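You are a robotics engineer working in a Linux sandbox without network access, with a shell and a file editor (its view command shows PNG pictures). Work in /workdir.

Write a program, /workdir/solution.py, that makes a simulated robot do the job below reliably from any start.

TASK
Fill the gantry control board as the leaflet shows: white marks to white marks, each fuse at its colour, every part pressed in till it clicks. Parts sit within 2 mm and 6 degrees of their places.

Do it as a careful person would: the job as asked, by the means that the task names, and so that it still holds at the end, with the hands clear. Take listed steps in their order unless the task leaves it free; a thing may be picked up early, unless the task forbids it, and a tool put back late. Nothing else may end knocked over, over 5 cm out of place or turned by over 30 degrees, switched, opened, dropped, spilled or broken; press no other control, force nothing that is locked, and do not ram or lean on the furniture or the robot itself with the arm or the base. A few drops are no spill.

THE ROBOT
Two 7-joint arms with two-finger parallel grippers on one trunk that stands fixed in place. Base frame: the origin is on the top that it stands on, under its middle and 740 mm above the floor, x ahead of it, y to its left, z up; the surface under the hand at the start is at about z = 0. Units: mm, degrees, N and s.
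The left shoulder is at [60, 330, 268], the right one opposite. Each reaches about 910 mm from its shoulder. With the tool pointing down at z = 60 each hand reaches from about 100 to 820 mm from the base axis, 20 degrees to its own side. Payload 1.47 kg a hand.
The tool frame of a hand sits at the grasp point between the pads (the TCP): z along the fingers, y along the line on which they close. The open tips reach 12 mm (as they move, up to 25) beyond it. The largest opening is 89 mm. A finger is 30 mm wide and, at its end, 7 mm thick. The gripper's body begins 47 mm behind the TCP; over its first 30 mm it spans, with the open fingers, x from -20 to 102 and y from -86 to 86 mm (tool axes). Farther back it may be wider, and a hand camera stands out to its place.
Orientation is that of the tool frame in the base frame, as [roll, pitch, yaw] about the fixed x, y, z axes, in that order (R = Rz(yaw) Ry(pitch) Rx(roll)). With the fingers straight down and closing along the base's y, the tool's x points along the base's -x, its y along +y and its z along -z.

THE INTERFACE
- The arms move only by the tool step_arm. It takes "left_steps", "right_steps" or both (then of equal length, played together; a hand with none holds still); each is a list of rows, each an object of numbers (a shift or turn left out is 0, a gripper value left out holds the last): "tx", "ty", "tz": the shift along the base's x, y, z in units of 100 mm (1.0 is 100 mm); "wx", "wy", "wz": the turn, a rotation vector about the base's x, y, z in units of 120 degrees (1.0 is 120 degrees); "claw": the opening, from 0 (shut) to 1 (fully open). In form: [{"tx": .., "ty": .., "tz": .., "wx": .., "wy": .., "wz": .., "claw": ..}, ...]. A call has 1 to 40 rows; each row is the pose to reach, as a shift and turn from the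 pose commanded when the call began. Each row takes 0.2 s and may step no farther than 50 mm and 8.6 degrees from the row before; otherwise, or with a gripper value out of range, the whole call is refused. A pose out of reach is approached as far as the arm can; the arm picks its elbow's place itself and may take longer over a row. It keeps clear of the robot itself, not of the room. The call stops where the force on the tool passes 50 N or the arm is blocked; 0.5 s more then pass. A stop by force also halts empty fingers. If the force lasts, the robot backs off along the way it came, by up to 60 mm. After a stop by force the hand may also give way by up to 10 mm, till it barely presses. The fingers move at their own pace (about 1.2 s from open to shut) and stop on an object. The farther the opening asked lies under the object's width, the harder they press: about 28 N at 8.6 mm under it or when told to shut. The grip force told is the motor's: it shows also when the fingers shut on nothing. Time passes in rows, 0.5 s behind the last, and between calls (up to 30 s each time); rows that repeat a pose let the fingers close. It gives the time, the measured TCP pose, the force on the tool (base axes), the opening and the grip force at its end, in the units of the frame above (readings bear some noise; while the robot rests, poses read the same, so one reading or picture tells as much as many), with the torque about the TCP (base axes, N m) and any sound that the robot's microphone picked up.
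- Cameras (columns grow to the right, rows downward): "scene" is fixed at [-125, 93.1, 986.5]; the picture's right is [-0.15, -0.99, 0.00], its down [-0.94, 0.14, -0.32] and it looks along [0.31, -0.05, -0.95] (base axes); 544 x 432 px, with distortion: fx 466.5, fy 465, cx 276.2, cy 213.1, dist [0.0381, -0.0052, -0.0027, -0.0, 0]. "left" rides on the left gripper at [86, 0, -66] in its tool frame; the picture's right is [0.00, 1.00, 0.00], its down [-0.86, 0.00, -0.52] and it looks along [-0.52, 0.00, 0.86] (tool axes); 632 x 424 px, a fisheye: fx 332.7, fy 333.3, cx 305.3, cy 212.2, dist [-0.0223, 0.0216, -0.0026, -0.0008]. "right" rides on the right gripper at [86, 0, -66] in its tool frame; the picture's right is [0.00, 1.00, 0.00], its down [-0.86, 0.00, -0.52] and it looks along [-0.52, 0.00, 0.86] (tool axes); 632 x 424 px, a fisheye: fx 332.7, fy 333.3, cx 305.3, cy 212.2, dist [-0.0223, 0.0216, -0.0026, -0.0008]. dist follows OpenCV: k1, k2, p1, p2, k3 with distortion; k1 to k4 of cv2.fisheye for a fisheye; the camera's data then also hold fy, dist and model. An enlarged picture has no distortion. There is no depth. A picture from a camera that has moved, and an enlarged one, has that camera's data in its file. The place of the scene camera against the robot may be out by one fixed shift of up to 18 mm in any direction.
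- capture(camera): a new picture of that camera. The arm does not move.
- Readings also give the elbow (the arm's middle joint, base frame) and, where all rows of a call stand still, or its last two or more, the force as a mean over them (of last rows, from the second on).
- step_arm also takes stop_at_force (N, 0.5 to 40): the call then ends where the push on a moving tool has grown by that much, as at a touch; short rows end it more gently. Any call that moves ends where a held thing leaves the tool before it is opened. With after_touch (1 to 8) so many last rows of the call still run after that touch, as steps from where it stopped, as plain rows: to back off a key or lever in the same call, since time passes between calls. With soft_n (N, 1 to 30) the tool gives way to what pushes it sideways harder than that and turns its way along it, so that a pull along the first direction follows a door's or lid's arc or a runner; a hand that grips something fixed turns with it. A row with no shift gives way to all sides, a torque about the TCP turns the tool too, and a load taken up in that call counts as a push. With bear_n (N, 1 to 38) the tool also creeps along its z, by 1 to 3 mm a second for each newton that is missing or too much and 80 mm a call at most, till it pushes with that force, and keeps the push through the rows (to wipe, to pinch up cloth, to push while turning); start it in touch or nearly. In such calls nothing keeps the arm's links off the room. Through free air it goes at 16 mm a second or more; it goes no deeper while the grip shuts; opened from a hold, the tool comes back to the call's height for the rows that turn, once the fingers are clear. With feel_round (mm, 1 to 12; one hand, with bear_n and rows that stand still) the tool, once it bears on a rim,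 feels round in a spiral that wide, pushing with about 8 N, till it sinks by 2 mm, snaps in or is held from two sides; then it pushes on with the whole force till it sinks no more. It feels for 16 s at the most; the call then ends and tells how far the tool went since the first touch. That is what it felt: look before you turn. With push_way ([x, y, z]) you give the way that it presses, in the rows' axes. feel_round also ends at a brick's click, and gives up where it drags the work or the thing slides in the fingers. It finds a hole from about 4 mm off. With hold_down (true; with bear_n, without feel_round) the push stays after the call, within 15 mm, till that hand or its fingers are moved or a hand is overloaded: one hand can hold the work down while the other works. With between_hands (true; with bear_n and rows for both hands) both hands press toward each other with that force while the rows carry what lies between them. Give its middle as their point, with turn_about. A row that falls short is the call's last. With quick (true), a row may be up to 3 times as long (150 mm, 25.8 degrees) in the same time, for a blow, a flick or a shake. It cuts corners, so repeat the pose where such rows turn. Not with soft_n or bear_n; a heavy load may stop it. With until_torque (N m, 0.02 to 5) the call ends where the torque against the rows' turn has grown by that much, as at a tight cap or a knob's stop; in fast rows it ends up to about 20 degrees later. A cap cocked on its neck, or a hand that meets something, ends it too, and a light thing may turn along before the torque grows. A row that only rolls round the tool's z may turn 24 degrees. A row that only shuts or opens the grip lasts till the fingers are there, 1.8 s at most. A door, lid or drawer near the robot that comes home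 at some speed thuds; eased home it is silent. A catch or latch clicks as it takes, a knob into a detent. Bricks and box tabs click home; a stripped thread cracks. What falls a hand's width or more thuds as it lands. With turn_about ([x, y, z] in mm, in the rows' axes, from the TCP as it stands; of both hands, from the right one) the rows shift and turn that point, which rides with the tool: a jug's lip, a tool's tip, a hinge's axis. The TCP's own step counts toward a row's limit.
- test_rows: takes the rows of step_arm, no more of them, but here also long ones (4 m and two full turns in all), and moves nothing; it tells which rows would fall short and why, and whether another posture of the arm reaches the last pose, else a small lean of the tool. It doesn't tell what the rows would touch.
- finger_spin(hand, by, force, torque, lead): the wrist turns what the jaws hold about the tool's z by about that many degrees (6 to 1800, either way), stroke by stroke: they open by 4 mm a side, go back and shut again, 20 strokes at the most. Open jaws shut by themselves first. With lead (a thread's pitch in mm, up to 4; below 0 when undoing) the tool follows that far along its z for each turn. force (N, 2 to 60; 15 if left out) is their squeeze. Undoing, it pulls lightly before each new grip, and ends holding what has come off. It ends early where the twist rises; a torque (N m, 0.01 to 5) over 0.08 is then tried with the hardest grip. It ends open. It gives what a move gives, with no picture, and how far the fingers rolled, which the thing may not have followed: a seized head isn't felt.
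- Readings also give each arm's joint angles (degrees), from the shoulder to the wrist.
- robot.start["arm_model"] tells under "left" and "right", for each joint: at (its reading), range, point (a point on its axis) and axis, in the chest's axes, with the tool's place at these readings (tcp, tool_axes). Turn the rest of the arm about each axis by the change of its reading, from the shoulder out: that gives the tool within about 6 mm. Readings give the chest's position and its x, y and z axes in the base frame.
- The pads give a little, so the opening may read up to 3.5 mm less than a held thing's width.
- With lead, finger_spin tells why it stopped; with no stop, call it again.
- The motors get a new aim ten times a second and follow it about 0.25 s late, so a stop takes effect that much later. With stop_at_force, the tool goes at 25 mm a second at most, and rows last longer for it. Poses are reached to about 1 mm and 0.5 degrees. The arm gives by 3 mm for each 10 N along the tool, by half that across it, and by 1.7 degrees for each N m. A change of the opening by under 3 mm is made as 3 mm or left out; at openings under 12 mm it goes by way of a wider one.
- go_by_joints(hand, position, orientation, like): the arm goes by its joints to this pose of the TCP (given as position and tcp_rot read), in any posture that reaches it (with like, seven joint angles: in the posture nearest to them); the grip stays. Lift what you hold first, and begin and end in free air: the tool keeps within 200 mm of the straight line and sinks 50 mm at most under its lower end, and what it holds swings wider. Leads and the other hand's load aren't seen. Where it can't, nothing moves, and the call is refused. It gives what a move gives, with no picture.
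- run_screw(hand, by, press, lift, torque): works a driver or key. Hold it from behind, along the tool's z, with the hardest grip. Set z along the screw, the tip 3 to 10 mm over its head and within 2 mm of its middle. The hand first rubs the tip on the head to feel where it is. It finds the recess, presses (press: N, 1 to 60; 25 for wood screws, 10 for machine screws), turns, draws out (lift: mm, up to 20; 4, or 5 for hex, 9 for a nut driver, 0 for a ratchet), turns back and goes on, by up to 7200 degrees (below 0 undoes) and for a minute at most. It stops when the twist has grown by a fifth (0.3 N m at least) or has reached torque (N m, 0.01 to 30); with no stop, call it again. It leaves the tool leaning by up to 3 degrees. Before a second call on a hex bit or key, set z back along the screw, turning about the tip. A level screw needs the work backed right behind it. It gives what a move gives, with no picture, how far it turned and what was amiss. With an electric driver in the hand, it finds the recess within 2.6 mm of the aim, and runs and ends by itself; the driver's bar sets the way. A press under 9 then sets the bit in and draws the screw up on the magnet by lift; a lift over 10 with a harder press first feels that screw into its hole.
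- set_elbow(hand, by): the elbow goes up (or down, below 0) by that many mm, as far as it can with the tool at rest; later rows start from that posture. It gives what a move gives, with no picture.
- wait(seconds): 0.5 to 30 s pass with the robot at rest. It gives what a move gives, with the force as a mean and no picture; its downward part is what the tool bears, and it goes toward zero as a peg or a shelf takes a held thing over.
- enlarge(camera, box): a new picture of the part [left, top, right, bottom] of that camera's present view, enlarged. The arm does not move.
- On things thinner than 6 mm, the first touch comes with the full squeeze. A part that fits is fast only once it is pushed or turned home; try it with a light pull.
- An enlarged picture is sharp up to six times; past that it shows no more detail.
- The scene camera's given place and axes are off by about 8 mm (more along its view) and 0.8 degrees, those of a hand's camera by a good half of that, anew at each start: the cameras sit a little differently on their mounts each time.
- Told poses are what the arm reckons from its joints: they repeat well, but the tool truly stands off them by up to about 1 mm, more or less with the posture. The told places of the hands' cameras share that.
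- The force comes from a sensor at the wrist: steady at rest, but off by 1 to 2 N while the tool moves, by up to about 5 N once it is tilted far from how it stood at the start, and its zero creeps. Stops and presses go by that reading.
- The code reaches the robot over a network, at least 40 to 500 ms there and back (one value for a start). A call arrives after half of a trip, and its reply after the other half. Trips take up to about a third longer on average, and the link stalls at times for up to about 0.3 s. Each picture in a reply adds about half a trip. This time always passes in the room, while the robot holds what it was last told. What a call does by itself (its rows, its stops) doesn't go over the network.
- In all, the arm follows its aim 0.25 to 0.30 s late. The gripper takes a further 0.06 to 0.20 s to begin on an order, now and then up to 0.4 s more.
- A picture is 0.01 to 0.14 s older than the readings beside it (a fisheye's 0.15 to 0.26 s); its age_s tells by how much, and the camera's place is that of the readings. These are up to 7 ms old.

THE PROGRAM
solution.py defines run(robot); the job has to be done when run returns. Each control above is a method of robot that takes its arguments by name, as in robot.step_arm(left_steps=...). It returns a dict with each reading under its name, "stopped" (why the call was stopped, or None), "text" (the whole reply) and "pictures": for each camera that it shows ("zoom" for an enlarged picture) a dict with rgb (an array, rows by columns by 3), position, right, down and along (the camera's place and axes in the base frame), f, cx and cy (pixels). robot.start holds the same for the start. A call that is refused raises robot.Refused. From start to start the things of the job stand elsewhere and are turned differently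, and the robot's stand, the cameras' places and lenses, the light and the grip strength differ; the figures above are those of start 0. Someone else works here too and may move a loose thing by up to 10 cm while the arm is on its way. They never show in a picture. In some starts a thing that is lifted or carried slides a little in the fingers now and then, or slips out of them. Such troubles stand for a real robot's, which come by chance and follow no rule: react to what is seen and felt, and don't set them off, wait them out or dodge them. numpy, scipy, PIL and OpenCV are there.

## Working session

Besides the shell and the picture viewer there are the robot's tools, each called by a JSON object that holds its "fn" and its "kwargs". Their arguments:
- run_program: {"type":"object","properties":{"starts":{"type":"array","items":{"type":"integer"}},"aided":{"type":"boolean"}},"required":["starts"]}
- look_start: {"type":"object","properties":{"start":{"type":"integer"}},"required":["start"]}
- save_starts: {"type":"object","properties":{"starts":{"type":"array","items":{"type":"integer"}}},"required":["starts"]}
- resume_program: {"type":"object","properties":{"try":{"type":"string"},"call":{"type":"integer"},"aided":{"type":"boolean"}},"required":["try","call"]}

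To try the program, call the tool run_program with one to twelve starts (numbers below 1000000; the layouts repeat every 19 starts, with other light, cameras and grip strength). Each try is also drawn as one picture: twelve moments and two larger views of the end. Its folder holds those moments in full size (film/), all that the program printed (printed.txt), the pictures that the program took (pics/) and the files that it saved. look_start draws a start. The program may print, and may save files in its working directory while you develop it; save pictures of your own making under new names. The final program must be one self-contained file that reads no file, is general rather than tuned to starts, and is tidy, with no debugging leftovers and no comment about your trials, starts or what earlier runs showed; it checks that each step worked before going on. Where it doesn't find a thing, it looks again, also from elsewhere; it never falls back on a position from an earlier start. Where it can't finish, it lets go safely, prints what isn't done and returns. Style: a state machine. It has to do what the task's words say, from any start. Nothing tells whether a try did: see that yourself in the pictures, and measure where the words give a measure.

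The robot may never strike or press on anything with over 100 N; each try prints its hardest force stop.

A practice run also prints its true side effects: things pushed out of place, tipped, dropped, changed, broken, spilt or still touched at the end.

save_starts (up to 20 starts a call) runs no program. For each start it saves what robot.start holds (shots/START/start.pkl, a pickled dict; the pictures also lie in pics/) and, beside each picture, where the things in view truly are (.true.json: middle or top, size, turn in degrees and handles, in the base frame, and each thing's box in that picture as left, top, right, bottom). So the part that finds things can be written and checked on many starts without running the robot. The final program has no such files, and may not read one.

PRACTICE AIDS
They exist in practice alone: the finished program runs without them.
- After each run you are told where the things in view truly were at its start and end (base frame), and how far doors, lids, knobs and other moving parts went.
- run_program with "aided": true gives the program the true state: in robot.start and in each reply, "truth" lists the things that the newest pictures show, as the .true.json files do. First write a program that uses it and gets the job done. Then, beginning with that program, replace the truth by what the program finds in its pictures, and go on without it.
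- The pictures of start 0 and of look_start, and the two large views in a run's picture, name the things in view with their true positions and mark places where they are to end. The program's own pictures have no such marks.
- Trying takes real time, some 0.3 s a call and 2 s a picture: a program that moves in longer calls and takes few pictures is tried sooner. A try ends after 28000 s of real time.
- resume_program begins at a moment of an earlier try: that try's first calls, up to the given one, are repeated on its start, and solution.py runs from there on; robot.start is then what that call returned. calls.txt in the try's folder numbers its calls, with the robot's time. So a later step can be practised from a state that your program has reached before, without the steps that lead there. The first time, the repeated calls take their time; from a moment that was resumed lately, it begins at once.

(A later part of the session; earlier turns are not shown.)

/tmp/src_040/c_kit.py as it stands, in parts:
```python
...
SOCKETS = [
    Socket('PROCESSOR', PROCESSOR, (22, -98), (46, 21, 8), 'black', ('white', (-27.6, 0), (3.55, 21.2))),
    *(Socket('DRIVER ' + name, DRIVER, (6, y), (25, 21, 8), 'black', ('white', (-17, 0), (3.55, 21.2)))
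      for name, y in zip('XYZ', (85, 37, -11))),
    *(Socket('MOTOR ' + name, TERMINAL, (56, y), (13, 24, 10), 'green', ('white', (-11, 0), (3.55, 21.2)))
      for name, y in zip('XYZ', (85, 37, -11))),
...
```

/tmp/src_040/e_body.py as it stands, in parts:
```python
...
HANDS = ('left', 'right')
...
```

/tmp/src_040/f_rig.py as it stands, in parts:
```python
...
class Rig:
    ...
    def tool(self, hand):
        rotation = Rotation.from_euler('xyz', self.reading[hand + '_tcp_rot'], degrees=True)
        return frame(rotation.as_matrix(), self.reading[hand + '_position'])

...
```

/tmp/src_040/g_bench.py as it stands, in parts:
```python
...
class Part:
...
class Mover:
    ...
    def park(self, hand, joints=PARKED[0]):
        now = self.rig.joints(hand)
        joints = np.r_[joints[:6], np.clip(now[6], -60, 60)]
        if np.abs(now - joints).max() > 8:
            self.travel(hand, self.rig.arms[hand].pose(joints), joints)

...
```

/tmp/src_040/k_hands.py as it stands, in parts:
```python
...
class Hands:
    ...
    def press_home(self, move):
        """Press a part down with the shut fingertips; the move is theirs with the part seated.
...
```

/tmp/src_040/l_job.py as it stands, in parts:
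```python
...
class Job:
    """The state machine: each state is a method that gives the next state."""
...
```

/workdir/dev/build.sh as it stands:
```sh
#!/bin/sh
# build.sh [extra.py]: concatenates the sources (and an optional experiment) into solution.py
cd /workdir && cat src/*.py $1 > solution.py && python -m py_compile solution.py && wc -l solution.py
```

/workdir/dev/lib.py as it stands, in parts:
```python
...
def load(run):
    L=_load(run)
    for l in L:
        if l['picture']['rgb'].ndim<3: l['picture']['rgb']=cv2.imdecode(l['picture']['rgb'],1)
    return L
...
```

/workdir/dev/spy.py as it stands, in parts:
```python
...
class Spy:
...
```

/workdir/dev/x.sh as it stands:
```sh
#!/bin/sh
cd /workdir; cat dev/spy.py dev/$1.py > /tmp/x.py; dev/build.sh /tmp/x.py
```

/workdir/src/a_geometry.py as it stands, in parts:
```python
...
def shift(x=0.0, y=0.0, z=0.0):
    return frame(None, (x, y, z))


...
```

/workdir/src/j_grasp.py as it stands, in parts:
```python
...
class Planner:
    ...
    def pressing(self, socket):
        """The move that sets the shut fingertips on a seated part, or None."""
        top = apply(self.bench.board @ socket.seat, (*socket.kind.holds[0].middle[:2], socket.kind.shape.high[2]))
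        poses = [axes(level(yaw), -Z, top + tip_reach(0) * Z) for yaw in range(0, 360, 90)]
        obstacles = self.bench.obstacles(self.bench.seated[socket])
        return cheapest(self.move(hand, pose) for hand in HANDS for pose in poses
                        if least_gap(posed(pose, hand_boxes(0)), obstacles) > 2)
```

{"fn": "run_program", "kwargs": {"starts": [61,63,64,71,72,73,76,77,78,79,84,87]}}

```text
start 61: the program ran to its end; ended at 1156 s after 746 calls; force stops 0; side effects: none; picture: runs/040_start61/film.png
truly, at the start (base frame, mm): purple stepper driver middle [368.0, 275.0, 12.0], turned -123.0 degrees; green terminal block middle [449.0, -266.0, 12.0], turned 97.0 degrees; purple stepper driver middle [424.0, 258.0, 12.0], turned 77.0 degrees; green terminal block middle [403.0, -23.0, 7.0], turned 89.0 degrees; purple stepper driver middle [167.0, 234.0, 12.0], turned 119.0 degrees; green terminal block middle [426.0, -159.0, 12.0], turned -113.0 degrees; red fuse middle [132.0, 13.0, 3.0], turned 177.0 degrees; blue fuse middle [246.0, -140.0, 3.0], turned 121.0 degrees; yellow fuse middle [153.0, -71.0, 3.0], turned -120.0 degrees; black relay middle [301.0, 214.0, 18.0], turned 177.0 degrees; black relay middle [239.0, 209.0, 18.0], turned -5.0 degrees; blue processor module middle [483.0, 329.0, 10.0], turned 140.0 degrees; brown capacitor middle [438.0, -80.0, 9.0], turned 39.0 degrees; control board leaflet middle [577.0, 33.0, 133.0], turned -90.0 degrees; pink parts holder middle [335.0, -195.0, 8.0], turned -90.0 degrees; white puzzle piece middle [380.0, -368.0, 16.0], turned 96.0 degrees
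truly, at the end (base frame, mm): purple stepper driver middle [301.0, 77.0, 26.0], turned -90.0 degrees; green terminal block middle [351.0, 77.0, 26.0], turned -90.0 degrees; purple stepper driver middle [301.0, 29.0, 26.0], turned -90.0 degrees; green terminal block middle [351.0, 125.0, 26.0], turned -90.0 degrees; purple stepper driver middle [301.0, 125.0, 26.0], turned -90.0 degrees; green terminal block middle [351.0, 29.0, 26.0], turned -90.0 degrees; red fuse middle [245.0, 26.0, 24.0], turned -90.0 degrees; blue fuse middle [245.0, -4.0, 24.0], turned -90.0 degrees; yellow fuse middle [245.0, -34.0, 24.0], turned -90.0 degrees; black relay middle [247.0, 76.0, 32.0], turned -90.0 degrees; black relay middle [247.0, 128.0, 32.0], turned -90.0 degrees; blue processor module middle [317.0, -58.0, 24.0], turned -90.0 degrees; brown capacitor middle [327.0, -14.0, 34.0], turned -90.0 degrees; pink puzzle piece middle [340.0, -475.0, 16.0], turned 176.0 degrees; dark output flange middle [302.0, 550.0, 26.0], turned -80.0 degrees; white puzzle piece middle [380.0, -368.0, 16.0], turned 96.0 degrees
PROCESSOR: the processor has slipped in the left hand.
20 A: the right hand was stopped (right hand): the held thing left the tool; the commanded pose is now the measured one.
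15 A: the right hand was stopped in row 7 (right hand): the held thing left the tool; the commanded pose is now the measured one.
All parts are seated.

start 63: the program ran to its end; ended at 1010 s after 692 calls; force stops 0; side effects: none; picture: runs/040_start63/film.png
truly, at the start (base frame, mm): purple stepper driver middle [275.0, 260.0, 12.0], turned 58.0 degrees; green terminal block middle [176.0, -150.0, 12.0], turned 30.0 degrees; purple stepper driver middle [377.0, 206.0, 12.0], turned -88.0 degrees; green terminal block middle [132.0, -108.0, 12.0], turned 116.0 degrees; purple stepper driver middle [302.0, 203.0, 12.0], turned 92.0 degrees; green terminal block middle [324.0, -305.0, 12.0], turned 42.0 degrees; red fuse middle [387.0, -124.0, 12.0], turned -158.0 degrees; blue fuse middle [413.0, -202.0, 3.0], turned 91.0 degrees; yellow fuse middle [412.0, -168.0, 3.0], turned -62.0 degrees; black relay middle [154.0, 27.0, 18.0], turned -21.0 degrees; black relay middle [198.0, -81.0, 18.0], turned 177.0 degrees; blue processor module middle [541.0, 209.0, 10.0], turned 106.0 degrees; brown capacitor middle [419.0, -38.0, 9.0], turned -120.0 degrees; control board leaflet middle [550.0, -50.0, 133.0], turned -93.0 degrees; pink parts holder middle [333.0, -192.0, 8.0], turned -91.0 degrees; white puzzle piece middle [380.0, -368.0, 16.0], turned 96.0 degrees
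truly, at the end (base frame, mm): purple stepper driver middle [301.0, 125.0, 26.0], turned -90.0 degrees; green terminal block middle [351.0, 29.0, 27.0], turned -91.0 degrees; purple stepper driver middle [301.0, 77.0, 26.0], turned -90.0 degrees; green terminal block middle [351.0, 125.0, 26.0], turned -90.0 degrees; purple stepper driver middle [301.0, 29.0, 26.0], turned -90.0 degrees; green terminal block middle [351.0, 77.0, 27.0], turned -90.0 degrees; red fuse middle [245.0, 26.0, 24.0], turned -90.0 degrees; blue fuse middle [245.0, -4.0, 24.0], turned -90.0 degrees; yellow fuse middle [245.0, -34.0, 24.0], turned -90.0 degrees; black relay middle [247.0, 128.0, 32.0], turned -90.0 degrees; black relay middle [247.0, 76.0, 33.0], turned -90.0 degrees; blue processor module middle [317.0, -58.0, 24.0], turned -90.0 degrees; brown capacitor middle [327.0, -14.0, 34.0], turned -90.0 degrees; pink puzzle piece middle [340.0, -475.0, 16.0], turned 176.0 degrees; dark output flange middle [302.0, 550.0, 26.0], turned -80.0 degrees; white puzzle piece middle [380.0, -368.0, 16.0], turned 96.0 degrees
All parts are seated.

start 64: the program ran to its end; ended at 950 s after 639 calls; force stops 0; side effects: none; picture: runs/040_start64/film.png
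truly, at the start (base frame, mm): purple stepper driver middle [276.0, 221.0, 12.0], turned -140.0 degrees; green terminal block middle [291.0, -161.0, 12.0], turned 135.0 degrees; purple stepper driver middle [470.0, 6.0, 12.0], turned -80.0 degrees; green terminal block middle [236.0, -298.0, 12.0], turned -48.0 degrees; purple stepper driver middle [206.0, 307.0, 12.0], turned -68.0 degrees; green terminal block middle [475.0, -43.0, 12.0], turned 38.0 degrees; red fuse middle [511.0, -202.0, 3.0], turned -121.0 degrees; blue fuse middle [449.0, -230.0, 3.0], turned 100.0 degrees; yellow fuse middle [307.0, -258.0, 3.0], turned 178.0 degrees; black relay middle [360.0, 256.0, 18.0], turned 98.0 degrees; black relay middle [221.0, 237.0, 18.0], turned -107.0 degrees; blue processor module middle [337.0, 363.0, 10.0], turned -145.0 degrees; brown capacitor middle [218.0, -111.0, 9.0], turned 179.0 degrees; pink parts holder middle [385.0, -195.0, 8.0], turned -90.0 degrees; control board leaflet middle [621.0, 48.0, 133.0], turned -91.0 degrees; white puzzle piece middle [430.0, -368.0, 16.0], turned 96.0 degrees
truly, at the end (base frame, mm): purple stepper driver middle [351.0, 29.0, 26.0], turned -90.0 degrees; green terminal block middle [401.0, 125.0, 26.0], turned -90.0 degrees; purple stepper driver middle [351.0, 125.0, 26.0], turned -90.0 degrees; green terminal block middle [401.0, 29.0, 26.0], turned -90.0 degrees; purple stepper driver middle [351.0, 77.0, 26.0], turned -90.0 degrees; green terminal block middle [401.0, 77.0, 26.0], turned -90.0 degrees; red fuse middle [295.0, 26.0, 24.0], turned -90.0 degrees; blue fuse middle [295.0, -4.0, 24.0], turned -90.0 degrees; yellow fuse middle [295.0, -34.0, 24.0], turned 90.0 degrees; black relay middle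 [297.0, 128.0, 32.0], turned -90.0 degrees; black relay middle [297.0, 76.0, 32.0], turned -90.0 degrees; blue processor module middle [367.0, -58.0, 24.0], turned -90.0 degrees; brown capacitor middle [377.0, -14.0, 34.0], turned -90.0 degrees; dark output flange middle [352.0, 550.0, 26.0], turned -80.0 degrees; pink puzzle piece middle [390.0, -475.0, 16.0], turned 176.0 degrees; red puzzle piece middle [280.0, -480.0, 16.0], turned 10.0 degrees
All parts are seated.

start 71: the program ran to its end; ended at 875 s after 579 calls; force stops 0; side effects: none; picture: runs/040_start71/film.png
truly, at the start (base frame, mm): purple stepper driver middle [290.0, 300.0, 12.0], turned 122.0 degrees; green terminal block middle [385.0, -107.0, 12.0], turned -46.0 degrees; purple stepper driver middle [196.0, 135.0, 12.0], turned -40.0 degrees; green terminal block middle [489.0, -269.0, 12.0], turned -50.0 degrees; purple stepper driver middle [403.0, 250.0, 12.0], turned -115.0 degrees; green terminal block middle [459.0, -65.0, 12.0], turned -29.0 degrees; red fuse middle [300.0, -148.0, 3.0], turned 171.0 degrees; blue fuse middle [259.0, -240.0, 3.0], turned -24.0 degrees; yellow fuse middle [386.0, -297.0, 3.0], turned -99.0 degrees; black relay middle [171.0, 83.0, 18.0], turned -144.0 degrees; black relay middle [420.0, 313.0, 18.0], turned 136.0 degrees; blue processor module middle [481.0, 35.0, 10.0], turned -132.0 degrees; brown capacitor middle [490.0, -221.0, 9.0], turned 141.0 degrees; pink parts holder middle [385.0, -195.0, 8.0], turned -90.0 degrees; control board leaflet middle [630.0, 51.0, 133.0], turned -91.0 degrees; white puzzle piece middle [430.0, -368.0, 16.0], turned 96.0 degrees
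truly, at the end (base frame, mm): purple stepper driver middle [351.0, 125.0, 26.0], turned -89.0 degrees; green terminal block middle [401.0, 77.0, 26.0], turned -90.0 degrees; purple stepper driver middle [351.0, 77.0, 26.0], turned -90.0 degrees; green terminal block middle [401.0, 29.0, 26.0], turned -90.0 degrees; purple stepper driver middle [351.0, 30.0, 26.0], turned -90.0 degrees; green terminal block middle [401.0, 125.0, 26.0], turned -90.0 degrees; red fuse middle [295.0, 26.0, 24.0], turned 90.0 degrees; blue fuse middle [295.0, -4.0, 24.0], turned -90.0 degrees; yellow fuse middle [295.0, -34.0, 24.0], turned -90.0 degrees; black relay middle [297.0, 76.0, 32.0], turned -90.0 degrees; black relay middle [297.0, 128.0, 32.0], turned -90.0 degrees; blue processor module middle [367.0, -58.0, 24.0], turned -90.0 degrees; brown capacitor middle [377.0, -14.0, 34.0], turned -90.0 degrees; dark output flange middle [352.0, 550.0, 26.0], turned -80.0 degrees; pink puzzle piece middle [390.0, -475.0, 16.0], turned 176.0 degrees; red puzzle piece middle [280.0, -480.0, 16.0], turned 10.0 degrees
All parts are seated.

start 72: the program ran to its end; ended at 1024 s after 642 calls; force stops 0; side effects: none; picture: runs/040_start72/film.png
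truly, at the start (base frame, mm): purple stepper driver middle [374.0, 273.0, 12.0], turned -66.0 degrees; green terminal block middle [170.0, -125.0, 12.0], turned -2.0 degrees; purple stepper driver middle [394.0, 204.0, 12.0], turned -146.0 degrees; green terminal block middle [440.0, -168.0, 12.0], turned -65.0 degrees; purple stepper driver middle [420.0, -102.0, 12.0], turned 179.0 degrees; green terminal block middle [181.0, -62.0, 7.0], turned 78.0 degrees; red fuse middle [246.0, -121.0, 3.0], turned 126.0 degrees; blue fuse middle [178.0, -307.0, 3.0], turned -52.0 degrees; yellow fuse middle [160.0, -170.0, 3.0], turned -160.0 degrees; black relay middle [127.0, 92.0, 18.0], turned 164.0 degrees; black relay middle [237.0, 321.0, 18.0], turned 163.0 degrees; blue processor module middle [441.0, 43.0, 10.0], turned -45.0 degrees; brown capacitor middle [402.0, -298.0, 9.0], turned 85.0 degrees; control board leaflet middle [582.0, 28.0, 133.0], turned -90.0 degrees; pink parts holder middle [335.0, -195.0, 8.0], turned -90.0 degrees; white puzzle piece middle [380.0, -368.0, 16.0], turned 96.0 degrees
truly, at the end (base frame, mm): purple stepper driver middle [301.0, 29.0, 26.0], turned -90.0 degrees; green terminal block middle [351.0, 125.0, 26.0], turned -90.0 degrees; purple stepper driver middle [301.0, 125.0, 26.0], turned -90.0 degrees; green terminal block middle [351.0, 29.0, 26.0], turned -90.0 degrees; purple stepper driver middle [301.0, 77.0, 26.0], turned -90.0 degrees; green terminal block middle [351.0, 77.0, 26.0], turned -90.0 degrees; red fuse middle [245.0, 26.0, 24.0], turned -90.0 degrees; blue fuse middle [245.0, -4.0, 24.0], turned -90.0 degrees; yellow fuse middle [245.0, -34.0, 24.0], turned -90.0 degrees; black relay middle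 [247.0, 128.0, 32.0], turned -90.0 degrees; black relay middle [247.0, 76.0, 32.0], turned -90.0 degrees; blue processor module middle [317.0, -58.0, 24.0], turned -90.0 degrees; brown capacitor middle [327.0, -14.0, 34.0], turned -90.0 degrees; pink puzzle piece middle [340.0, -475.0, 16.0], turned 176.0 degrees; dark output flange middle [302.0, 550.0, 26.0], turned -80.0 degrees; white puzzle piece middle [380.0, -368.0, 16.0], turned 96.0 degrees
15 A: the left hand was stopped (left hand): the held thing left the tool; the commanded pose is now the measured one.
All parts are seated.

start 73: the program ran to its end; ended at 995 s after 628 calls; force stops 0; side effects: none; picture: runs/040_start73/film.png
truly, at the start (base frame, mm): purple stepper driver middle [383.0, 435.0, 12.0], turned 5.0 degrees; green terminal block middle [479.0, 147.0, 12.0], turned 111.0 degrees; purple stepper driver middle [349.0, 328.0, 12.0], turned 52.0 degrees; green terminal block middle [263.0, -175.0, 12.0], turned -77.0 degrees; purple stepper driver middle [176.0, 75.0, 12.0], turned -64.0 degrees; green terminal block middle [142.0, -57.0, 12.0], turned 7.0 degrees; red fuse middle [273.0, 56.0, 15.0], turned 23.0 degrees; blue fuse middle [276.0, -107.0, 3.0], turned -175.0 degrees; yellow fuse middle [188.0, 26.0, 3.0], turned -66.0 degrees; black relay middle [165.0, 190.0, 18.0], turned -44.0 degrees; black relay middle [287.0, 374.0, 18.0], turned -9.0 degrees; blue processor module middle [227.0, 193.0, 10.0], turned 118.0 degrees; brown capacitor middle [418.0, -182.0, 9.0], turned -5.0 degrees; pink parts holder middle [385.0, -95.0, 8.0], turned -90.0 degrees; control board leaflet middle [629.0, 58.0, 133.0], turned -89.0 degrees; dark output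 flange middle [352.0, 650.0, 26.0], turned -80.0 degrees
truly, at the end (base frame, mm): purple stepper driver middle [351.0, 225.0, 26.0], turned -90.0 degrees; green terminal block middle [401.0, 129.0, 26.0], turned -90.0 degrees; purple stepper driver middle [351.0, 129.0, 26.0], turned -90.0 degrees; green terminal block middle [401.0, 225.0, 27.0], turned -90.0 degrees; purple stepper driver middle [351.0, 177.0, 26.0], turned -90.0 degrees; green terminal block middle [401.0, 177.0, 26.0], turned -90.0 degrees; red fuse middle [295.0, 126.0, 24.0], turned -90.0 degrees; blue fuse middle [295.0, 96.0, 24.0], turned -90.0 degrees; yellow fuse middle [295.0, 66.0, 24.0], turned -90.0 degrees; black relay middle [297.0, 228.0, 32.0], turned -90.0 degrees; black relay middle [297.0, 176.0, 32.0], turned -90.0 degrees; blue processor module middle [367.0, 42.0, 24.0], turned -90.0 degrees; brown capacitor middle [378.0, 85.0, 34.0], turned -90.0 degrees; pink puzzle piece middle [390.0, -375.0, 16.0], turned 176.0 degrees; wooden puzzle frame middle [365.0, -540.0, 9.0], turned -90.0 degrees; red puzzle piece middle [280.0, -380.0, 16.0], turned 10.0 degrees
All parts are seated.

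start 76: the program ran to its end; ended at 1116 s after 666 calls; force stops 0; side effects: none; picture: runs/040_start76/film.png
truly, at the start (base frame, mm): purple stepper driver middle [117.0, 226.0, 12.0], turned -151.0 degrees; green terminal block middle [575.0, -215.0, 12.0], turned 99.0 degrees; purple stepper driver middle [84.0, 151.0, 12.0], turned -47.0 degrees; green terminal block middle [249.0, -136.0, 12.0], turned 177.0 degrees; purple stepper driver middle [259.0, 252.0, 12.0], turned -65.0 degrees; green terminal block middle [399.0, -85.0, 7.0], turned 83.0 degrees; red fuse middle [149.0, -100.0, 3.0], turned 109.0 degrees; blue fuse middle [161.0, -231.0, 3.0], turned 3.0 degrees; yellow fuse middle [466.0, -212.0, 3.0], turned -87.0 degrees; black relay middle [344.0, 241.0, 18.0], turned -160.0 degrees; black relay middle [147.0, 31.0, 18.0], turned 35.0 degrees; blue processor module middle [403.0, -5.0, 10.0], turned -108.0 degrees; brown capacitor middle [410.0, -118.0, 9.0], turned -81.0 degrees; control board leaflet middle [569.0, 52.0, 133.0], turned -90.0 degrees; pink parts holder middle [335.0, -195.0, 8.0], turned -90.0 degrees; white puzzle piece middle [380.0, -368.0, 16.0], turned 96.0 degrees
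truly, at the end (base frame, mm): purple stepper driver middle [301.0, 77.0, 26.0], turned -90.0 degrees; green terminal block middle [351.0, 29.0, 26.0], turned -90.0 degrees; purple stepper driver middle [301.0, 29.0, 26.0], turned -90.0 degrees; green terminal block middle [351.0, 125.0, 26.0], turned -90.0 degrees; purple stepper driver middle [301.0, 125.0, 26.0], turned -90.0 degrees; green terminal block middle [351.0, 77.0, 26.0], turned -90.0 degrees; red fuse middle [245.0, 26.0, 24.0], turned -90.0 degrees; blue fuse middle [245.0, -4.0, 24.0], turned -90.0 degrees; yellow fuse middle [245.0, -34.0, 24.0], turned -90.0 degrees; black relay middle [247.0, 128.0, 32.0], turned -90.0 degrees; black relay middle [247.0, 76.0, 32.0], turned -90.0 degrees; blue processor module middle [317.0, -58.0, 24.0], turned -90.0 degrees; brown capacitor middle [326.0, -14.0, 34.0], turned -90.0 degrees; pink puzzle piece middle [340.0, -475.0, 16.0], turned 176.0 degrees; dark output flange middle [302.0, 550.0, 26.0], turned -80.0 degrees; white puzzle piece middle [380.0, -368.0, 16.0], turned 96.0 degrees
15 A: the left hand was stopped in row 7 (left hand): the arm was blocked (arm near the other arm); the commanded pose is now the measured one.
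All parts are seated.

start 77: the program ran to its end; ended at 946 s after 642 calls; force stops 0; side effects: none; picture: runs/040_start77/film.png
truly, at the start (base frame, mm): purple stepper driver middle [490.0, 310.0, 12.0], turned -59.0 degrees; green terminal block middle [263.0, 43.0, 7.0], turned -7.0 degrees; purple stepper driver middle [179.0, 215.0, 12.0], turned 16.0 degrees; green terminal block middle [504.0, 262.0, 12.0], turned 79.0 degrees; purple stepper driver middle [144.0, 394.0, 12.0], turned 19.0 degrees; green terminal block middle [273.0, -142.0, 12.0], turned 102.0 degrees; red fuse middle [219.0, 42.0, 3.0], turned 139.0 degrees; blue fuse middle [294.0, -18.0, 3.0], turned 7.0 degrees; yellow fuse middle [201.0, -121.0, 3.0], turned -80.0 degrees; black relay middle [327.0, 357.0, 18.0], turned 24.0 degrees; black relay middle [325.0, 470.0, 18.0], turned 13.0 degrees; blue processor module middle [224.0, 374.0, 10.0], turned 157.0 degrees; brown capacitor middle [256.0, -31.0, 9.0], turned -1.0 degrees; pink parts holder middle [385.0, -45.0, 8.0], turned -90.0 degrees; control board leaflet middle [630.0, 215.0, 133.0], turned -91.0 degrees; white puzzle piece middle [430.0, -218.0, 16.0], turned 96.0 degrees
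truly, at the end (base frame, mm): purple stepper driver middle [351.0, 275.0, 26.0], turned -90.0 degrees; green terminal block middle [401.0, 275.0, 26.0], turned -90.0 degrees; purple stepper driver middle [351.0, 227.0, 26.0], turned -90.0 degrees; green terminal block middle [401.0, 227.0, 27.0], turned -90.0 degrees; purple stepper driver middle [351.0, 179.0, 26.0], turned -89.0 degrees; green terminal block middle [401.0, 179.0, 26.0], turned -90.0 degrees; red fuse middle [295.0, 176.0, 24.0], turned 90.0 degrees; blue fuse middle [295.0, 146.0, 24.0], turned 90.0 degrees; yellow fuse middle [295.0, 116.0, 24.0], turned -90.0 degrees; black relay middle [297.0, 226.0, 32.0], turned -90.0 degrees; black relay middle [297.0, 278.0, 32.0], turned -90.0 degrees; blue processor module middle [367.0, 92.0, 24.0], turned -90.0 degrees; brown capacitor middle [377.0, 136.0, 34.0], turned -90.0 degrees; wooden puzzle frame middle [365.0, -490.0, 9.0], turned -90.0 degrees; pink puzzle piece middle [390.0, -325.0, 16.0], turned 176.0 degrees; red puzzle piece middle [280.0, -330.0, 16.0], turned 10.0 degrees
All parts are seated.

start 78: the program ran to its end; ended at 1050 s after 620 calls; force stops 0; side effects: none; picture: runs/040_start78/film.png
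truly, at the start (base frame, mm): purple stepper driver middle [358.0, 300.0, 12.0], turned -124.0 degrees; green terminal block middle [140.0, -220.0, 12.0], turned 13.0 degrees; purple stepper driver middle [228.0, 243.0, 12.0], turned 150.0 degrees; green terminal block middle [404.0, -42.0, 12.0], turned 135.0 degrees; purple stepper driver middle [163.0, 160.0, 12.0], turned 71.0 degrees; green terminal block middle [411.0, 86.0, 12.0], turned -14.0 degrees; red fuse middle [230.0, -127.0, 3.0], turned -50.0 degrees; blue fuse middle [364.0, -93.0, 6.0], turned 90.0 degrees; yellow fuse middle [466.0, -203.0, 3.0], turned 54.0 degrees; black relay middle [311.0, 236.0, 18.0], turned -142.0 degrees; black relay middle [297.0, 292.0, 18.0], turned -50.0 degrees; blue processor module middle [337.0, 373.0, 10.0], turned -17.0 degrees; brown capacitor middle [456.0, -258.0, 9.0], turned 26.0 degrees; pink parts holder middle [335.0, -195.0, 8.0], turned -90.0 degrees; white puzzle piece middle [380.0, -368.0, 16.0], turned 96.0 degrees; control board leaflet middle [576.0, 56.0, 133.0], turned -91.0 degrees
truly, at the end (base frame, mm): purple stepper driver middle [301.0, 125.0, 26.0], turned -90.0 degrees; green terminal block middle [351.0, 29.0, 26.0], turned -90.0 degrees; purple stepper driver middle [301.0, 77.0, 26.0], turned -90.0 degrees; green terminal block middle [351.0, 125.0, 26.0], turned -90.0 degrees; purple stepper driver middle [301.0, 29.0, 26.0], turned -90.0 degrees; green terminal block middle [351.0, 77.0, 27.0], turned -90.0 degrees; red fuse middle [245.0, 26.0, 24.0], turned -90.0 degrees; blue fuse middle [245.0, -4.0, 24.0], turned -90.0 degrees; yellow fuse middle [245.0, -34.0, 24.0], turned -90.0 degrees; black relay middle [247.0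, 76.0, 32.0], turned -90.0 degrees; black relay middle [247.0, 128.0, 32.0], turned -90.0 degrees; blue processor module middle [317.0, -58.0, 25.0], turned -90.0 degrees; brown capacitor middle [327.0, -15.0, 35.0], turned -90.0 degrees; pink puzzle piece middle [340.0, -475.0, 16.0], turned 176.0 degrees; dark output flange middle [302.0, 550.0, 26.0], turned -80.0 degrees; white puzzle piece middle [380.0, -368.0, 16.0], turned 96.0 degrees
All parts are seated.

start 79: the program ran to its end; ended at 1040 s after 650 calls; force stops 0; side effects: none; picture: runs/040_start79/film.png
truly, at the start (base frame, mm): purple stepper driver middle [442.0, 289.0, 12.0], turned -100.0 degrees; green terminal block middle [391.0, 22.0, 12.0], turned -139.0 degrees; purple stepper driver middle [124.0, 221.0, 12.0], turned 46.0 degrees; green terminal block middle [372.0, -113.0, 7.0], turned -177.0 degrees; purple stepper driver middle [183.0, 56.0, 12.0], turned -152.0 degrees; green terminal block middle [382.0, -160.0, 12.0], turned 168.0 degrees; red fuse middle [244.0, 48.0, 15.0], turned 84.0 degrees; blue fuse middle [434.0, -15.0, 3.0], turned -148.0 degrees; yellow fuse middle [237.0, -132.0, 10.0], turned 159.0 degrees; black relay middle [370.0, 276.0, 18.0], turned -155.0 degrees; black relay middle [184.0, 131.0, 18.0], turned 30.0 degrees; blue processor module middle [28.0, 139.0, 10.0], turned 153.0 degrees; brown capacitor middle [406.0, -267.0, 9.0], turned -91.0 degrees; control board leaflet middle [579.0, 35.0, 133.0], turned -90.0 degrees; pink parts holder middle [215.0, -232.0, 8.0], turned -64.0 degrees; white puzzle piece middle [380.0, -368.0, 16.0], turned 96.0 degrees
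truly, at the end (base frame, mm): purple stepper driver middle [301.0, 29.0, 26.0], turned -90.0 degrees; green terminal block middle [351.0, 77.0, 26.0], turned -90.0 degrees; purple stepper driver middle [301.0, 77.0, 26.0], turned -91.0 degrees; green terminal block middle [351.0, 29.0, 26.0], turned -90.0 degrees; purple stepper driver middle [301.0, 125.0, 26.0], turned -90.0 degrees; green terminal block middle [351.0, 125.0, 26.0], turned -90.0 degrees; red fuse middle [245.0, 26.0, 24.0], turned -90.0 degrees; blue fuse middle [245.0, -4.0, 24.0], turned -90.0 degrees; yellow fuse middle [245.0, -34.0, 24.0], turned 90.0 degrees; black relay middle [247.0, 128.0, 32.0], turned -90.0 degrees; black relay middle [247.0, 76.0, 32.0], turned -90.0 degrees; blue processor module middle [317.0, -58.0, 24.0], turned -90.0 degrees; brown capacitor middle [327.0, -15.0, 34.0], turned -90.0 degrees; pink puzzle piece middle [340.0, -475.0, 16.0], turned 176.0 degrees; dark output flange middle [302.0, 550.0, 26.0], turned -80.0 degrees; white puzzle piece middle [380.0, -368.0, 16.0], turned 96.0 degrees
All parts are seated.

start 84: the program ran to its end; ended at 1076 s after 732 calls; force stops 0; side effects: none; picture: runs/040_start84/film.png
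truly, at the start (base frame, mm): purple stepper driver middle [334.0, 371.0, 12.0], turned 17.0 degrees; green terminal block middle [560.0, -120.0, 12.0], turned -26.0 degrees; purple stepper driver middle [183.0, 269.0, 12.0], turned -90.0 degrees; green terminal block middle [240.0, 47.0, 12.0], turned -63.0 degrees; purple stepper driver middle [245.0, 354.0, 12.0], turned 112.0 degrees; green terminal block middle [466.0, 145.0, 12.0], turned 179.0 degrees; red fuse middle [401.0, 76.0, 15.0], turned 108.0 degrees; blue fuse middle [338.0, 61.0, 8.0], turned 90.0 degrees; yellow fuse middle [461.0, 87.0, 3.0], turned 17.0 degrees; black relay middle [319.0, 431.0, 18.0], turned 30.0 degrees; black relay middle [150.0, 402.0, 18.0], turned -94.0 degrees; blue processor module middle [434.0, 384.0, 10.0], turned -53.0 degrees; brown capacitor middle [202.0, -56.0, 9.0], turned 170.0 degrees; pink parts holder middle [385.0, -45.0, 8.0], turned -90.0 degrees; control board leaflet middle [607.0, 129.0, 133.0], turned -89.0 degrees; dark output flange middle [352.0, 700.0, 26.0], turned -80.0 degrees
truly, at the end (base frame, mm): purple stepper driver middle [351.0, 227.0, 26.0], turned -91.0 degrees; green terminal block middle [401.0, 179.0, 26.0], turned -90.0 degrees; purple stepper driver middle [351.0, 179.0, 26.0], turned -89.0 degrees; green terminal block middle [401.0, 275.0, 26.0], turned -90.0 degrees; purple stepper driver middle [351.0, 275.0, 26.0], turned -90.0 degrees; green terminal block middle [401.0, 227.0, 26.0], turned -90.0 degrees; red fuse middle [295.0, 176.0, 24.0], turned 90.0 degrees; blue fuse middle [295.0, 146.0, 24.0], turned 90.0 degrees; yellow fuse middle [295.0, 116.0, 24.0], turned -90.0 degrees; black relay middle [297.0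, 278.0, 32.0], turned -90.0 degrees; black relay middle [297.0, 227.0, 33.0], turned -90.0 degrees; blue processor module middle [367.0, 92.0, 24.0], turned -90.0 degrees; brown capacitor middle [377.0, 136.0, 34.0], turned -90.0 degrees; wooden puzzle frame middle [365.0, -490.0, 9.0], turned -90.0 degrees; pink puzzle piece middle [390.0, -325.0, 16.0], turned 176.0 degrees; red puzzle piece middle [280.0, -330.0, 16.0], turned 10.0 degrees
All parts are seated.

start 87: the program ran to its end; ended at 1292 s after 780 calls; force stops 0; side effects: none; picture: runs/040_start87/film.png
truly, at the start (base frame, mm): purple stepper driver middle [354.0, 202.0, 12.0], turned -26.0 degrees; green terminal block middle [474.0, -51.0, 12.0], turned -173.0 degrees; purple stepper driver middle [503.0, 283.0, 12.0], turned -67.0 degrees; green terminal block middle [491.0, -273.0, 12.0], turned 93.0 degrees; purple stepper driver middle [247.0, -29.0, 12.0], turned -146.0 degrees; green terminal block middle [396.0, -304.0, 12.0], turned 160.0 degrees; red fuse middle [480.0, -141.0, 3.0], turned -176.0 degrees; blue fuse middle [545.0, -214.0, 3.0], turned 23.0 degrees; yellow fuse middle [375.0, -194.0, 19.0], turned -88.0 degrees; black relay middle [179.0, 64.0, 18.0], turned 93.0 degrees; black relay middle [113.0, 258.0, 18.0], turned -75.0 degrees; blue processor module middle [223.0, 299.0, 10.0], turned 61.0 degrees; brown capacitor middle [233.0, 1.0, 9.0], turned 60.0 degrees; white puzzle piece middle [430.0, -368.0, 16.0], turned 96.0 degrees; control board leaflet middle [619.0, 42.0, 133.0], turned -91.0 degrees; pink parts holder middle [399.0, -185.0, 8.0], turned -88.0 degrees
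truly, at the end (base frame, mm): purple stepper driver middle [351.0, 77.0, 26.0], turned -90.0 degrees; green terminal block middle [401.0, 125.0, 26.0], turned -90.0 degrees; purple stepper driver middle [351.0, 125.0, 26.0], turned -90.0 degrees; green terminal block middle [401.0, 29.0, 26.0], turned -90.0 degrees; purple stepper driver middle [351.0, 29.0, 26.0], turned -91.0 degrees; green terminal block middle [401.0, 77.0, 26.0], turned -90.0 degrees; red fuse middle [295.0, 26.0, 24.0], turned 90.0 degrees; blue fuse middle [295.0, -4.0, 24.0], turned -90.0 degrees; yellow fuse middle [295.0, -34.0, 24.0], turned -90.0 degrees; black relay middle [297.0, 76.0, 32.0], turned -90.0 degrees; black relay middle [297.0, 127.0, 32.0], turned -90.0 degrees; blue processor module middle [367.0, -58.0, 24.0], turned -90.0 degrees; brown capacitor middle [378.0, -14.0, 34.0], turned -90.0 degrees; dark output flange middle [352.0, 550.0, 26.0], turned -80.0 degrees; pink puzzle piece middle [390.0, -475.0, 16.0], turned 176.0 degrees; red puzzle piece middle [280.0, -480.0, 16.0], turned 10.0 degrees
PROCESSOR: the right hand was stopped (right hand): the held thing left the tool; the commanded pose is now the measured one.
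PROCESSOR: the left hand was stopped (left hand): the held thing left the tool; the commanded pose is now the measured one.
MOTOR Z: the right hand was stopped (right hand): the held thing left the tool; the commanded pose is now the measured one.
RELAY A: the left hand was stopped (left hand): the held thing left the tool; the commanded pose is now the measured one.
All parts are seated.
```

```bash
cd /workdir; cp solution.py /tmp/solution_040.py; head -5 runs/040_start78/calls.txt | cut -c1-300; for s in runs/040_*; do echo $s $(grep -ci snap $s/calls.txt) $(grep -ci "pop\b" $s/calls.txt) $(grep -ci thud $s/calls.txt) $(grep -c bear_n $s/calls.txt); done; grep -n -B14 -A12 "blocked" runs/040_start76/calls.txt | cut -c1-260
```

```text
1 0.9 s step_arm
2 1.9 s step_arm
3 5.2 s go_by_joints
4 8.5 s go_by_joints
5 9.7 s wait
runs/040_start61 0 0 0 0
runs/040_start63 0 0 0 0
runs/040_start64 0 0 0 0
runs/040_start71 0 0 0 0
runs/040_start72 0 0 0 0
runs/040_start73 0 0 0 0
runs/040_start76 0 0 0 0
runs/040_start77 0 0 0 0
runs/040_start78 0 0 0 0
runs/040_start79 0 0 0 0
runs/040_start84 0 0 0 0
runs/040_start87 0 0 0 0
```

View /workdir/runs/040_start78/film.png

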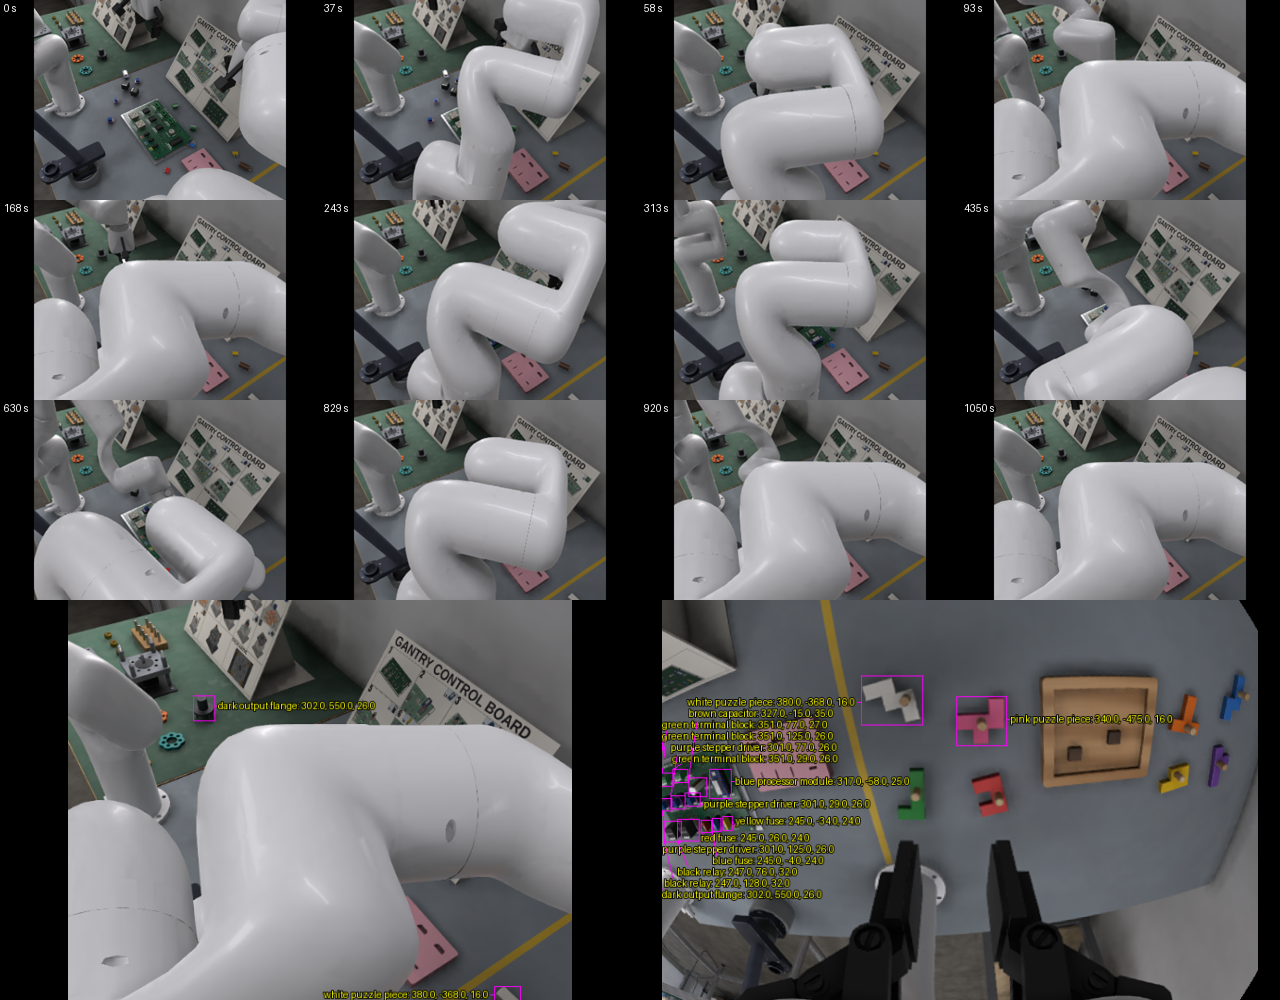

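{"fn": "save_starts", "kwargs": {"starts": [78,76]}}

```text
shots/78: start.pkl, pics/000_scene.true.json, pics/000_right.true.json, pics/000_left.true.json
shots/76: start.pkl, pics/000_scene.true.json, pics/000_right.true.json, pics/000_left.true.json
```

```bash
cd /workdir; tail -3 runs/040_start78/calls.txt; cat > dev/x_late.py <<'E'
def run(robot):
    robot = Spy(robot)
    first = pickle.load(open('/workdir/shots/78/start.pkl', 'rb'))
    now = {**first, **robot.start, 'pictures': first['pictures']}
    robot.start = first; job = Job(robot); job.rig.reading = dict(now); robot.last = dict(now); robot.job = job
    job.rig.aim = {h: job.rig.tool(h) for h in HANDS}
    b = job.bench; b.board = shift(295, 40); b.leaflet = shift(480, 56); b.holder = shift(335, -195)
    b.seated = {s: Part(s.kind, b.board @ s.seat) for s in SOCKETS}
    for s in (SOCKETS[0], SOCKETS[7], SOCKETS[5]):
        print(s.name, 'clicked now:', job.hands.press_home(job.planner.pressing(s)))
    for h in HANDS: job.mover.park(h)
    print(open('trace.txt').read())
E
dev/x.sh x_late
```

```text
618 1045.5 s enlarge
619 1046.6 s enlarge
620 1049.9 s go_by_joints
2891 solution.py
```

{"fn": "resume_program", "kwargs": {"try": "040_start78", "call": 620}}

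```text
start 78: the program ran to its end; ended at 1098 s after 20 calls; force stops 0; side effects: none; picture: runs/042_start78/film.png
truly, at the start (base frame, mm): purple stepper driver middle [358.0, 300.0, 12.0], turned -124.0 degrees; green terminal block middle [140.0, -220.0, 12.0], turned 13.0 degrees; purple stepper driver middle [228.0, 243.0, 12.0], turned 150.0 degrees; green terminal block middle [404.0, -42.0, 12.0], turned 135.0 degrees; purple stepper driver middle [163.0, 160.0, 12.0], turned 71.0 degrees; green terminal block middle [411.0, 86.0, 12.0], turned -14.0 degrees; red fuse middle [230.0, -127.0, 3.0], turned -50.0 degrees; blue fuse middle [364.0, -93.0, 6.0], turned 90.0 degrees; yellow fuse middle [466.0, -203.0, 3.0], turned 54.0 degrees; black relay middle [311.0, 236.0, 18.0], turned -142.0 degrees; black relay middle [297.0, 292.0, 18.0], turned -50.0 degrees; blue processor module middle [337.0, 373.0, 10.0], turned -17.0 degrees; brown capacitor middle [456.0, -258.0, 9.0], turned 26.0 degrees; pink parts holder middle [335.0, -195.0, 8.0], turned -90.0 degrees; white puzzle piece middle [380.0, -368.0, 16.0], turned 96.0 degrees; control board leaflet middle [576.0, 56.0, 133.0], turned -91.0 degrees
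truly, at the end (base frame, mm): purple stepper driver middle [301.0, 125.0, 26.0], turned -90.0 degrees; green terminal block middle [351.0, 29.0, 26.0], turned -90.0 degrees; purple stepper driver middle [301.0, 77.0, 26.0], turned -90.0 degrees; green terminal block middle [351.0, 125.0, 26.0], turned -90.0 degrees; purple stepper driver middle [301.0, 29.0, 26.0], turned -90.0 degrees; green terminal block middle [351.0, 77.0, 26.0], turned -90.0 degrees; red fuse middle [245.0, 26.0, 24.0], turned -90.0 degrees; blue fuse middle [245.0, -4.0, 24.0], turned -90.0 degrees; yellow fuse middle [245.0, -34.0, 24.0], turned -90.0 degrees; black relay middle [247.0, 76.0, 32.0], turned -90.0 degrees; black relay middle [247.0, 128.0, 32.0], turned -90.0 degrees; blue processor module middle [317.0, -58.0, 24.0], turned -90.0 degrees; brown capacitor middle [327.0, -14.0, 34.0], turned -90.0 degrees; pink puzzle piece middle [340.0, -475.0, 16.0], turned 176.0 degrees; dark output flange middle [302.0, 550.0, 26.0], turned -80.0 degrees; white puzzle piece middle [380.0, -368.0, 16.0], turned 96.0 degrees
PROCESSOR clicked now: False
2200 uF clicked now: False
MOTOR Y clicked now: False
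      #1 step_arm right {} pos [366.0, -440.8, 317.8] F [0.7, 0.8, -0.1] w 0.0 g 22.4 | None | []
      #3 step_arm right {'stop_at_force': 4.0} pos [315.8, -57.8, 58.4] F [0.5, 0.1, 0.6] w 0.0 g 22.2 | stopped in row 9 (right hand): the force on the tool changed by as much as was asked; the commanded pose now lies on the row's line, as far along as the tool got | []
      #4 step_arm right {'bear_n': 30, 'push_way': [-0.0, -0.0, -1.0], 'soft_n': 4} pos [316.0, -58.0, 57.6] F [-1.0, -2.7, 29.2] w 0.0 g 22.3 | None | []
      #6 step_arm right {} pos [311.0, -62.5, 87.4] F [0.7, 0.6, -0.2] w 40.0 g 0.0 | None | []
      #7 step_arm right {} pos [311.0, -62.5, 87.4] F [0.8, 0.6, -0.2] w 0.0 g 22.6 | None | []
      #9 step_arm right {'stop_at_force': 4.0} pos [327.0, -13.1, 78.7] F [0.1, 0.7, 3.5] w 0.0 g 22.5 | None | []
      #10 step_arm right {'bear_n': 30, 'push_way': [-0.0, -0.0, -1.0], 'soft_n': 4} pos [327.2, -10.7, 77.6] F [-2.4, -3.0, 31.3] w 0.0 g 22.0 | None | []
      #12 step_arm right {} pos [321.8, -16.3, 105.5] F [0.6, 0.8, -0.4] w 40.0 g 0.0 | None | []
      #13 step_arm left {} pos [366.2, 441.4, 318.1] F [0.4, 0.6, -0.2] w 0.0 g 22.8 | None | []
      #16 step_arm left {'stop_at_force': 4.0} pos [351.0, 76.8, 62.5] F [0.3, 0.5, 0.0] w 0.0 g 22.8 | None | []
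      #17 step_arm left {'bear_n': 30, 'push_way': [-0.0, -0.0, -1.0], 'soft_n': 4} pos [351.0, 76.7, 62.0] F [-3.2, 3.0, 31.0] w 0.0 g 21.9 | None | []
      #19 step_arm left {} pos [345.5, 81.1, 91.8] F [0.5, 0.4, -0.3] w 40.0 g 0.1 | None | []
```

```bash
cd /workdir; cat dev/x_stress.py
```

```text
RATE = 0.25
def run(robot):
    rng = np.random.default_rng(int(abs(np.sum(robot.start['pictures']['scene']['rgb'].astype(int)))) % 100000)
    _insert, tried = Job.insert, set()
    def insert(self):
        first = self.socket not in tried; tried.add(self.socket)
        if not first or rng.random() > RATE: return _insert(self)
        rig, b, H, mover = self.rig, self.bench, self.hands, self.mover; hand, move = H.hand, self.move
        over_board = rng.random() < 0.75
        for _ in range(30):
            spot = apply(b.board, (rng.uniform(-70, 75), rng.uniform(-110, 110), 0)) if over_board else np.r_[rng.uniform(150, 420), rng.uniform(-200, 300), 0]
            if not over_board and b.off_board(spot) < 10: continue
            pose = placed(turn(level(rng.uniform(0, 360)), rng.uniform(0, 15)) @ move.pose, spot + rng.uniform(95, 135) * Z)
            posture = mover.posture(hand, pose, mover.body(hand))
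            if posture and posture[1] < 4 and least_gap(posed(pose, mover.body(hand)), b.obstacles()) > 14 and works(mover.go, hand, pose, posture[0]): break
        way = level(rng.uniform(0, 360)) * rng.uniform(0, 10)
        rig.step(hand, [dict(tx=way[0] * i / 100, ty=way[1] * i / 100, claw=1.0) for i in range(1, 6)])
        say('    DROP', H.kind.name, H.held().middle)
        raise Stopped('injected drop')
    Job.insert = insert
    traced(robot)
```

```bash
cd /workdir; sed -i 's/^RATE = 0.25/RATE = 0.33/' dev/x_stress.py; dev/x.sh x_stress
```

```text
2900 solution.py
```

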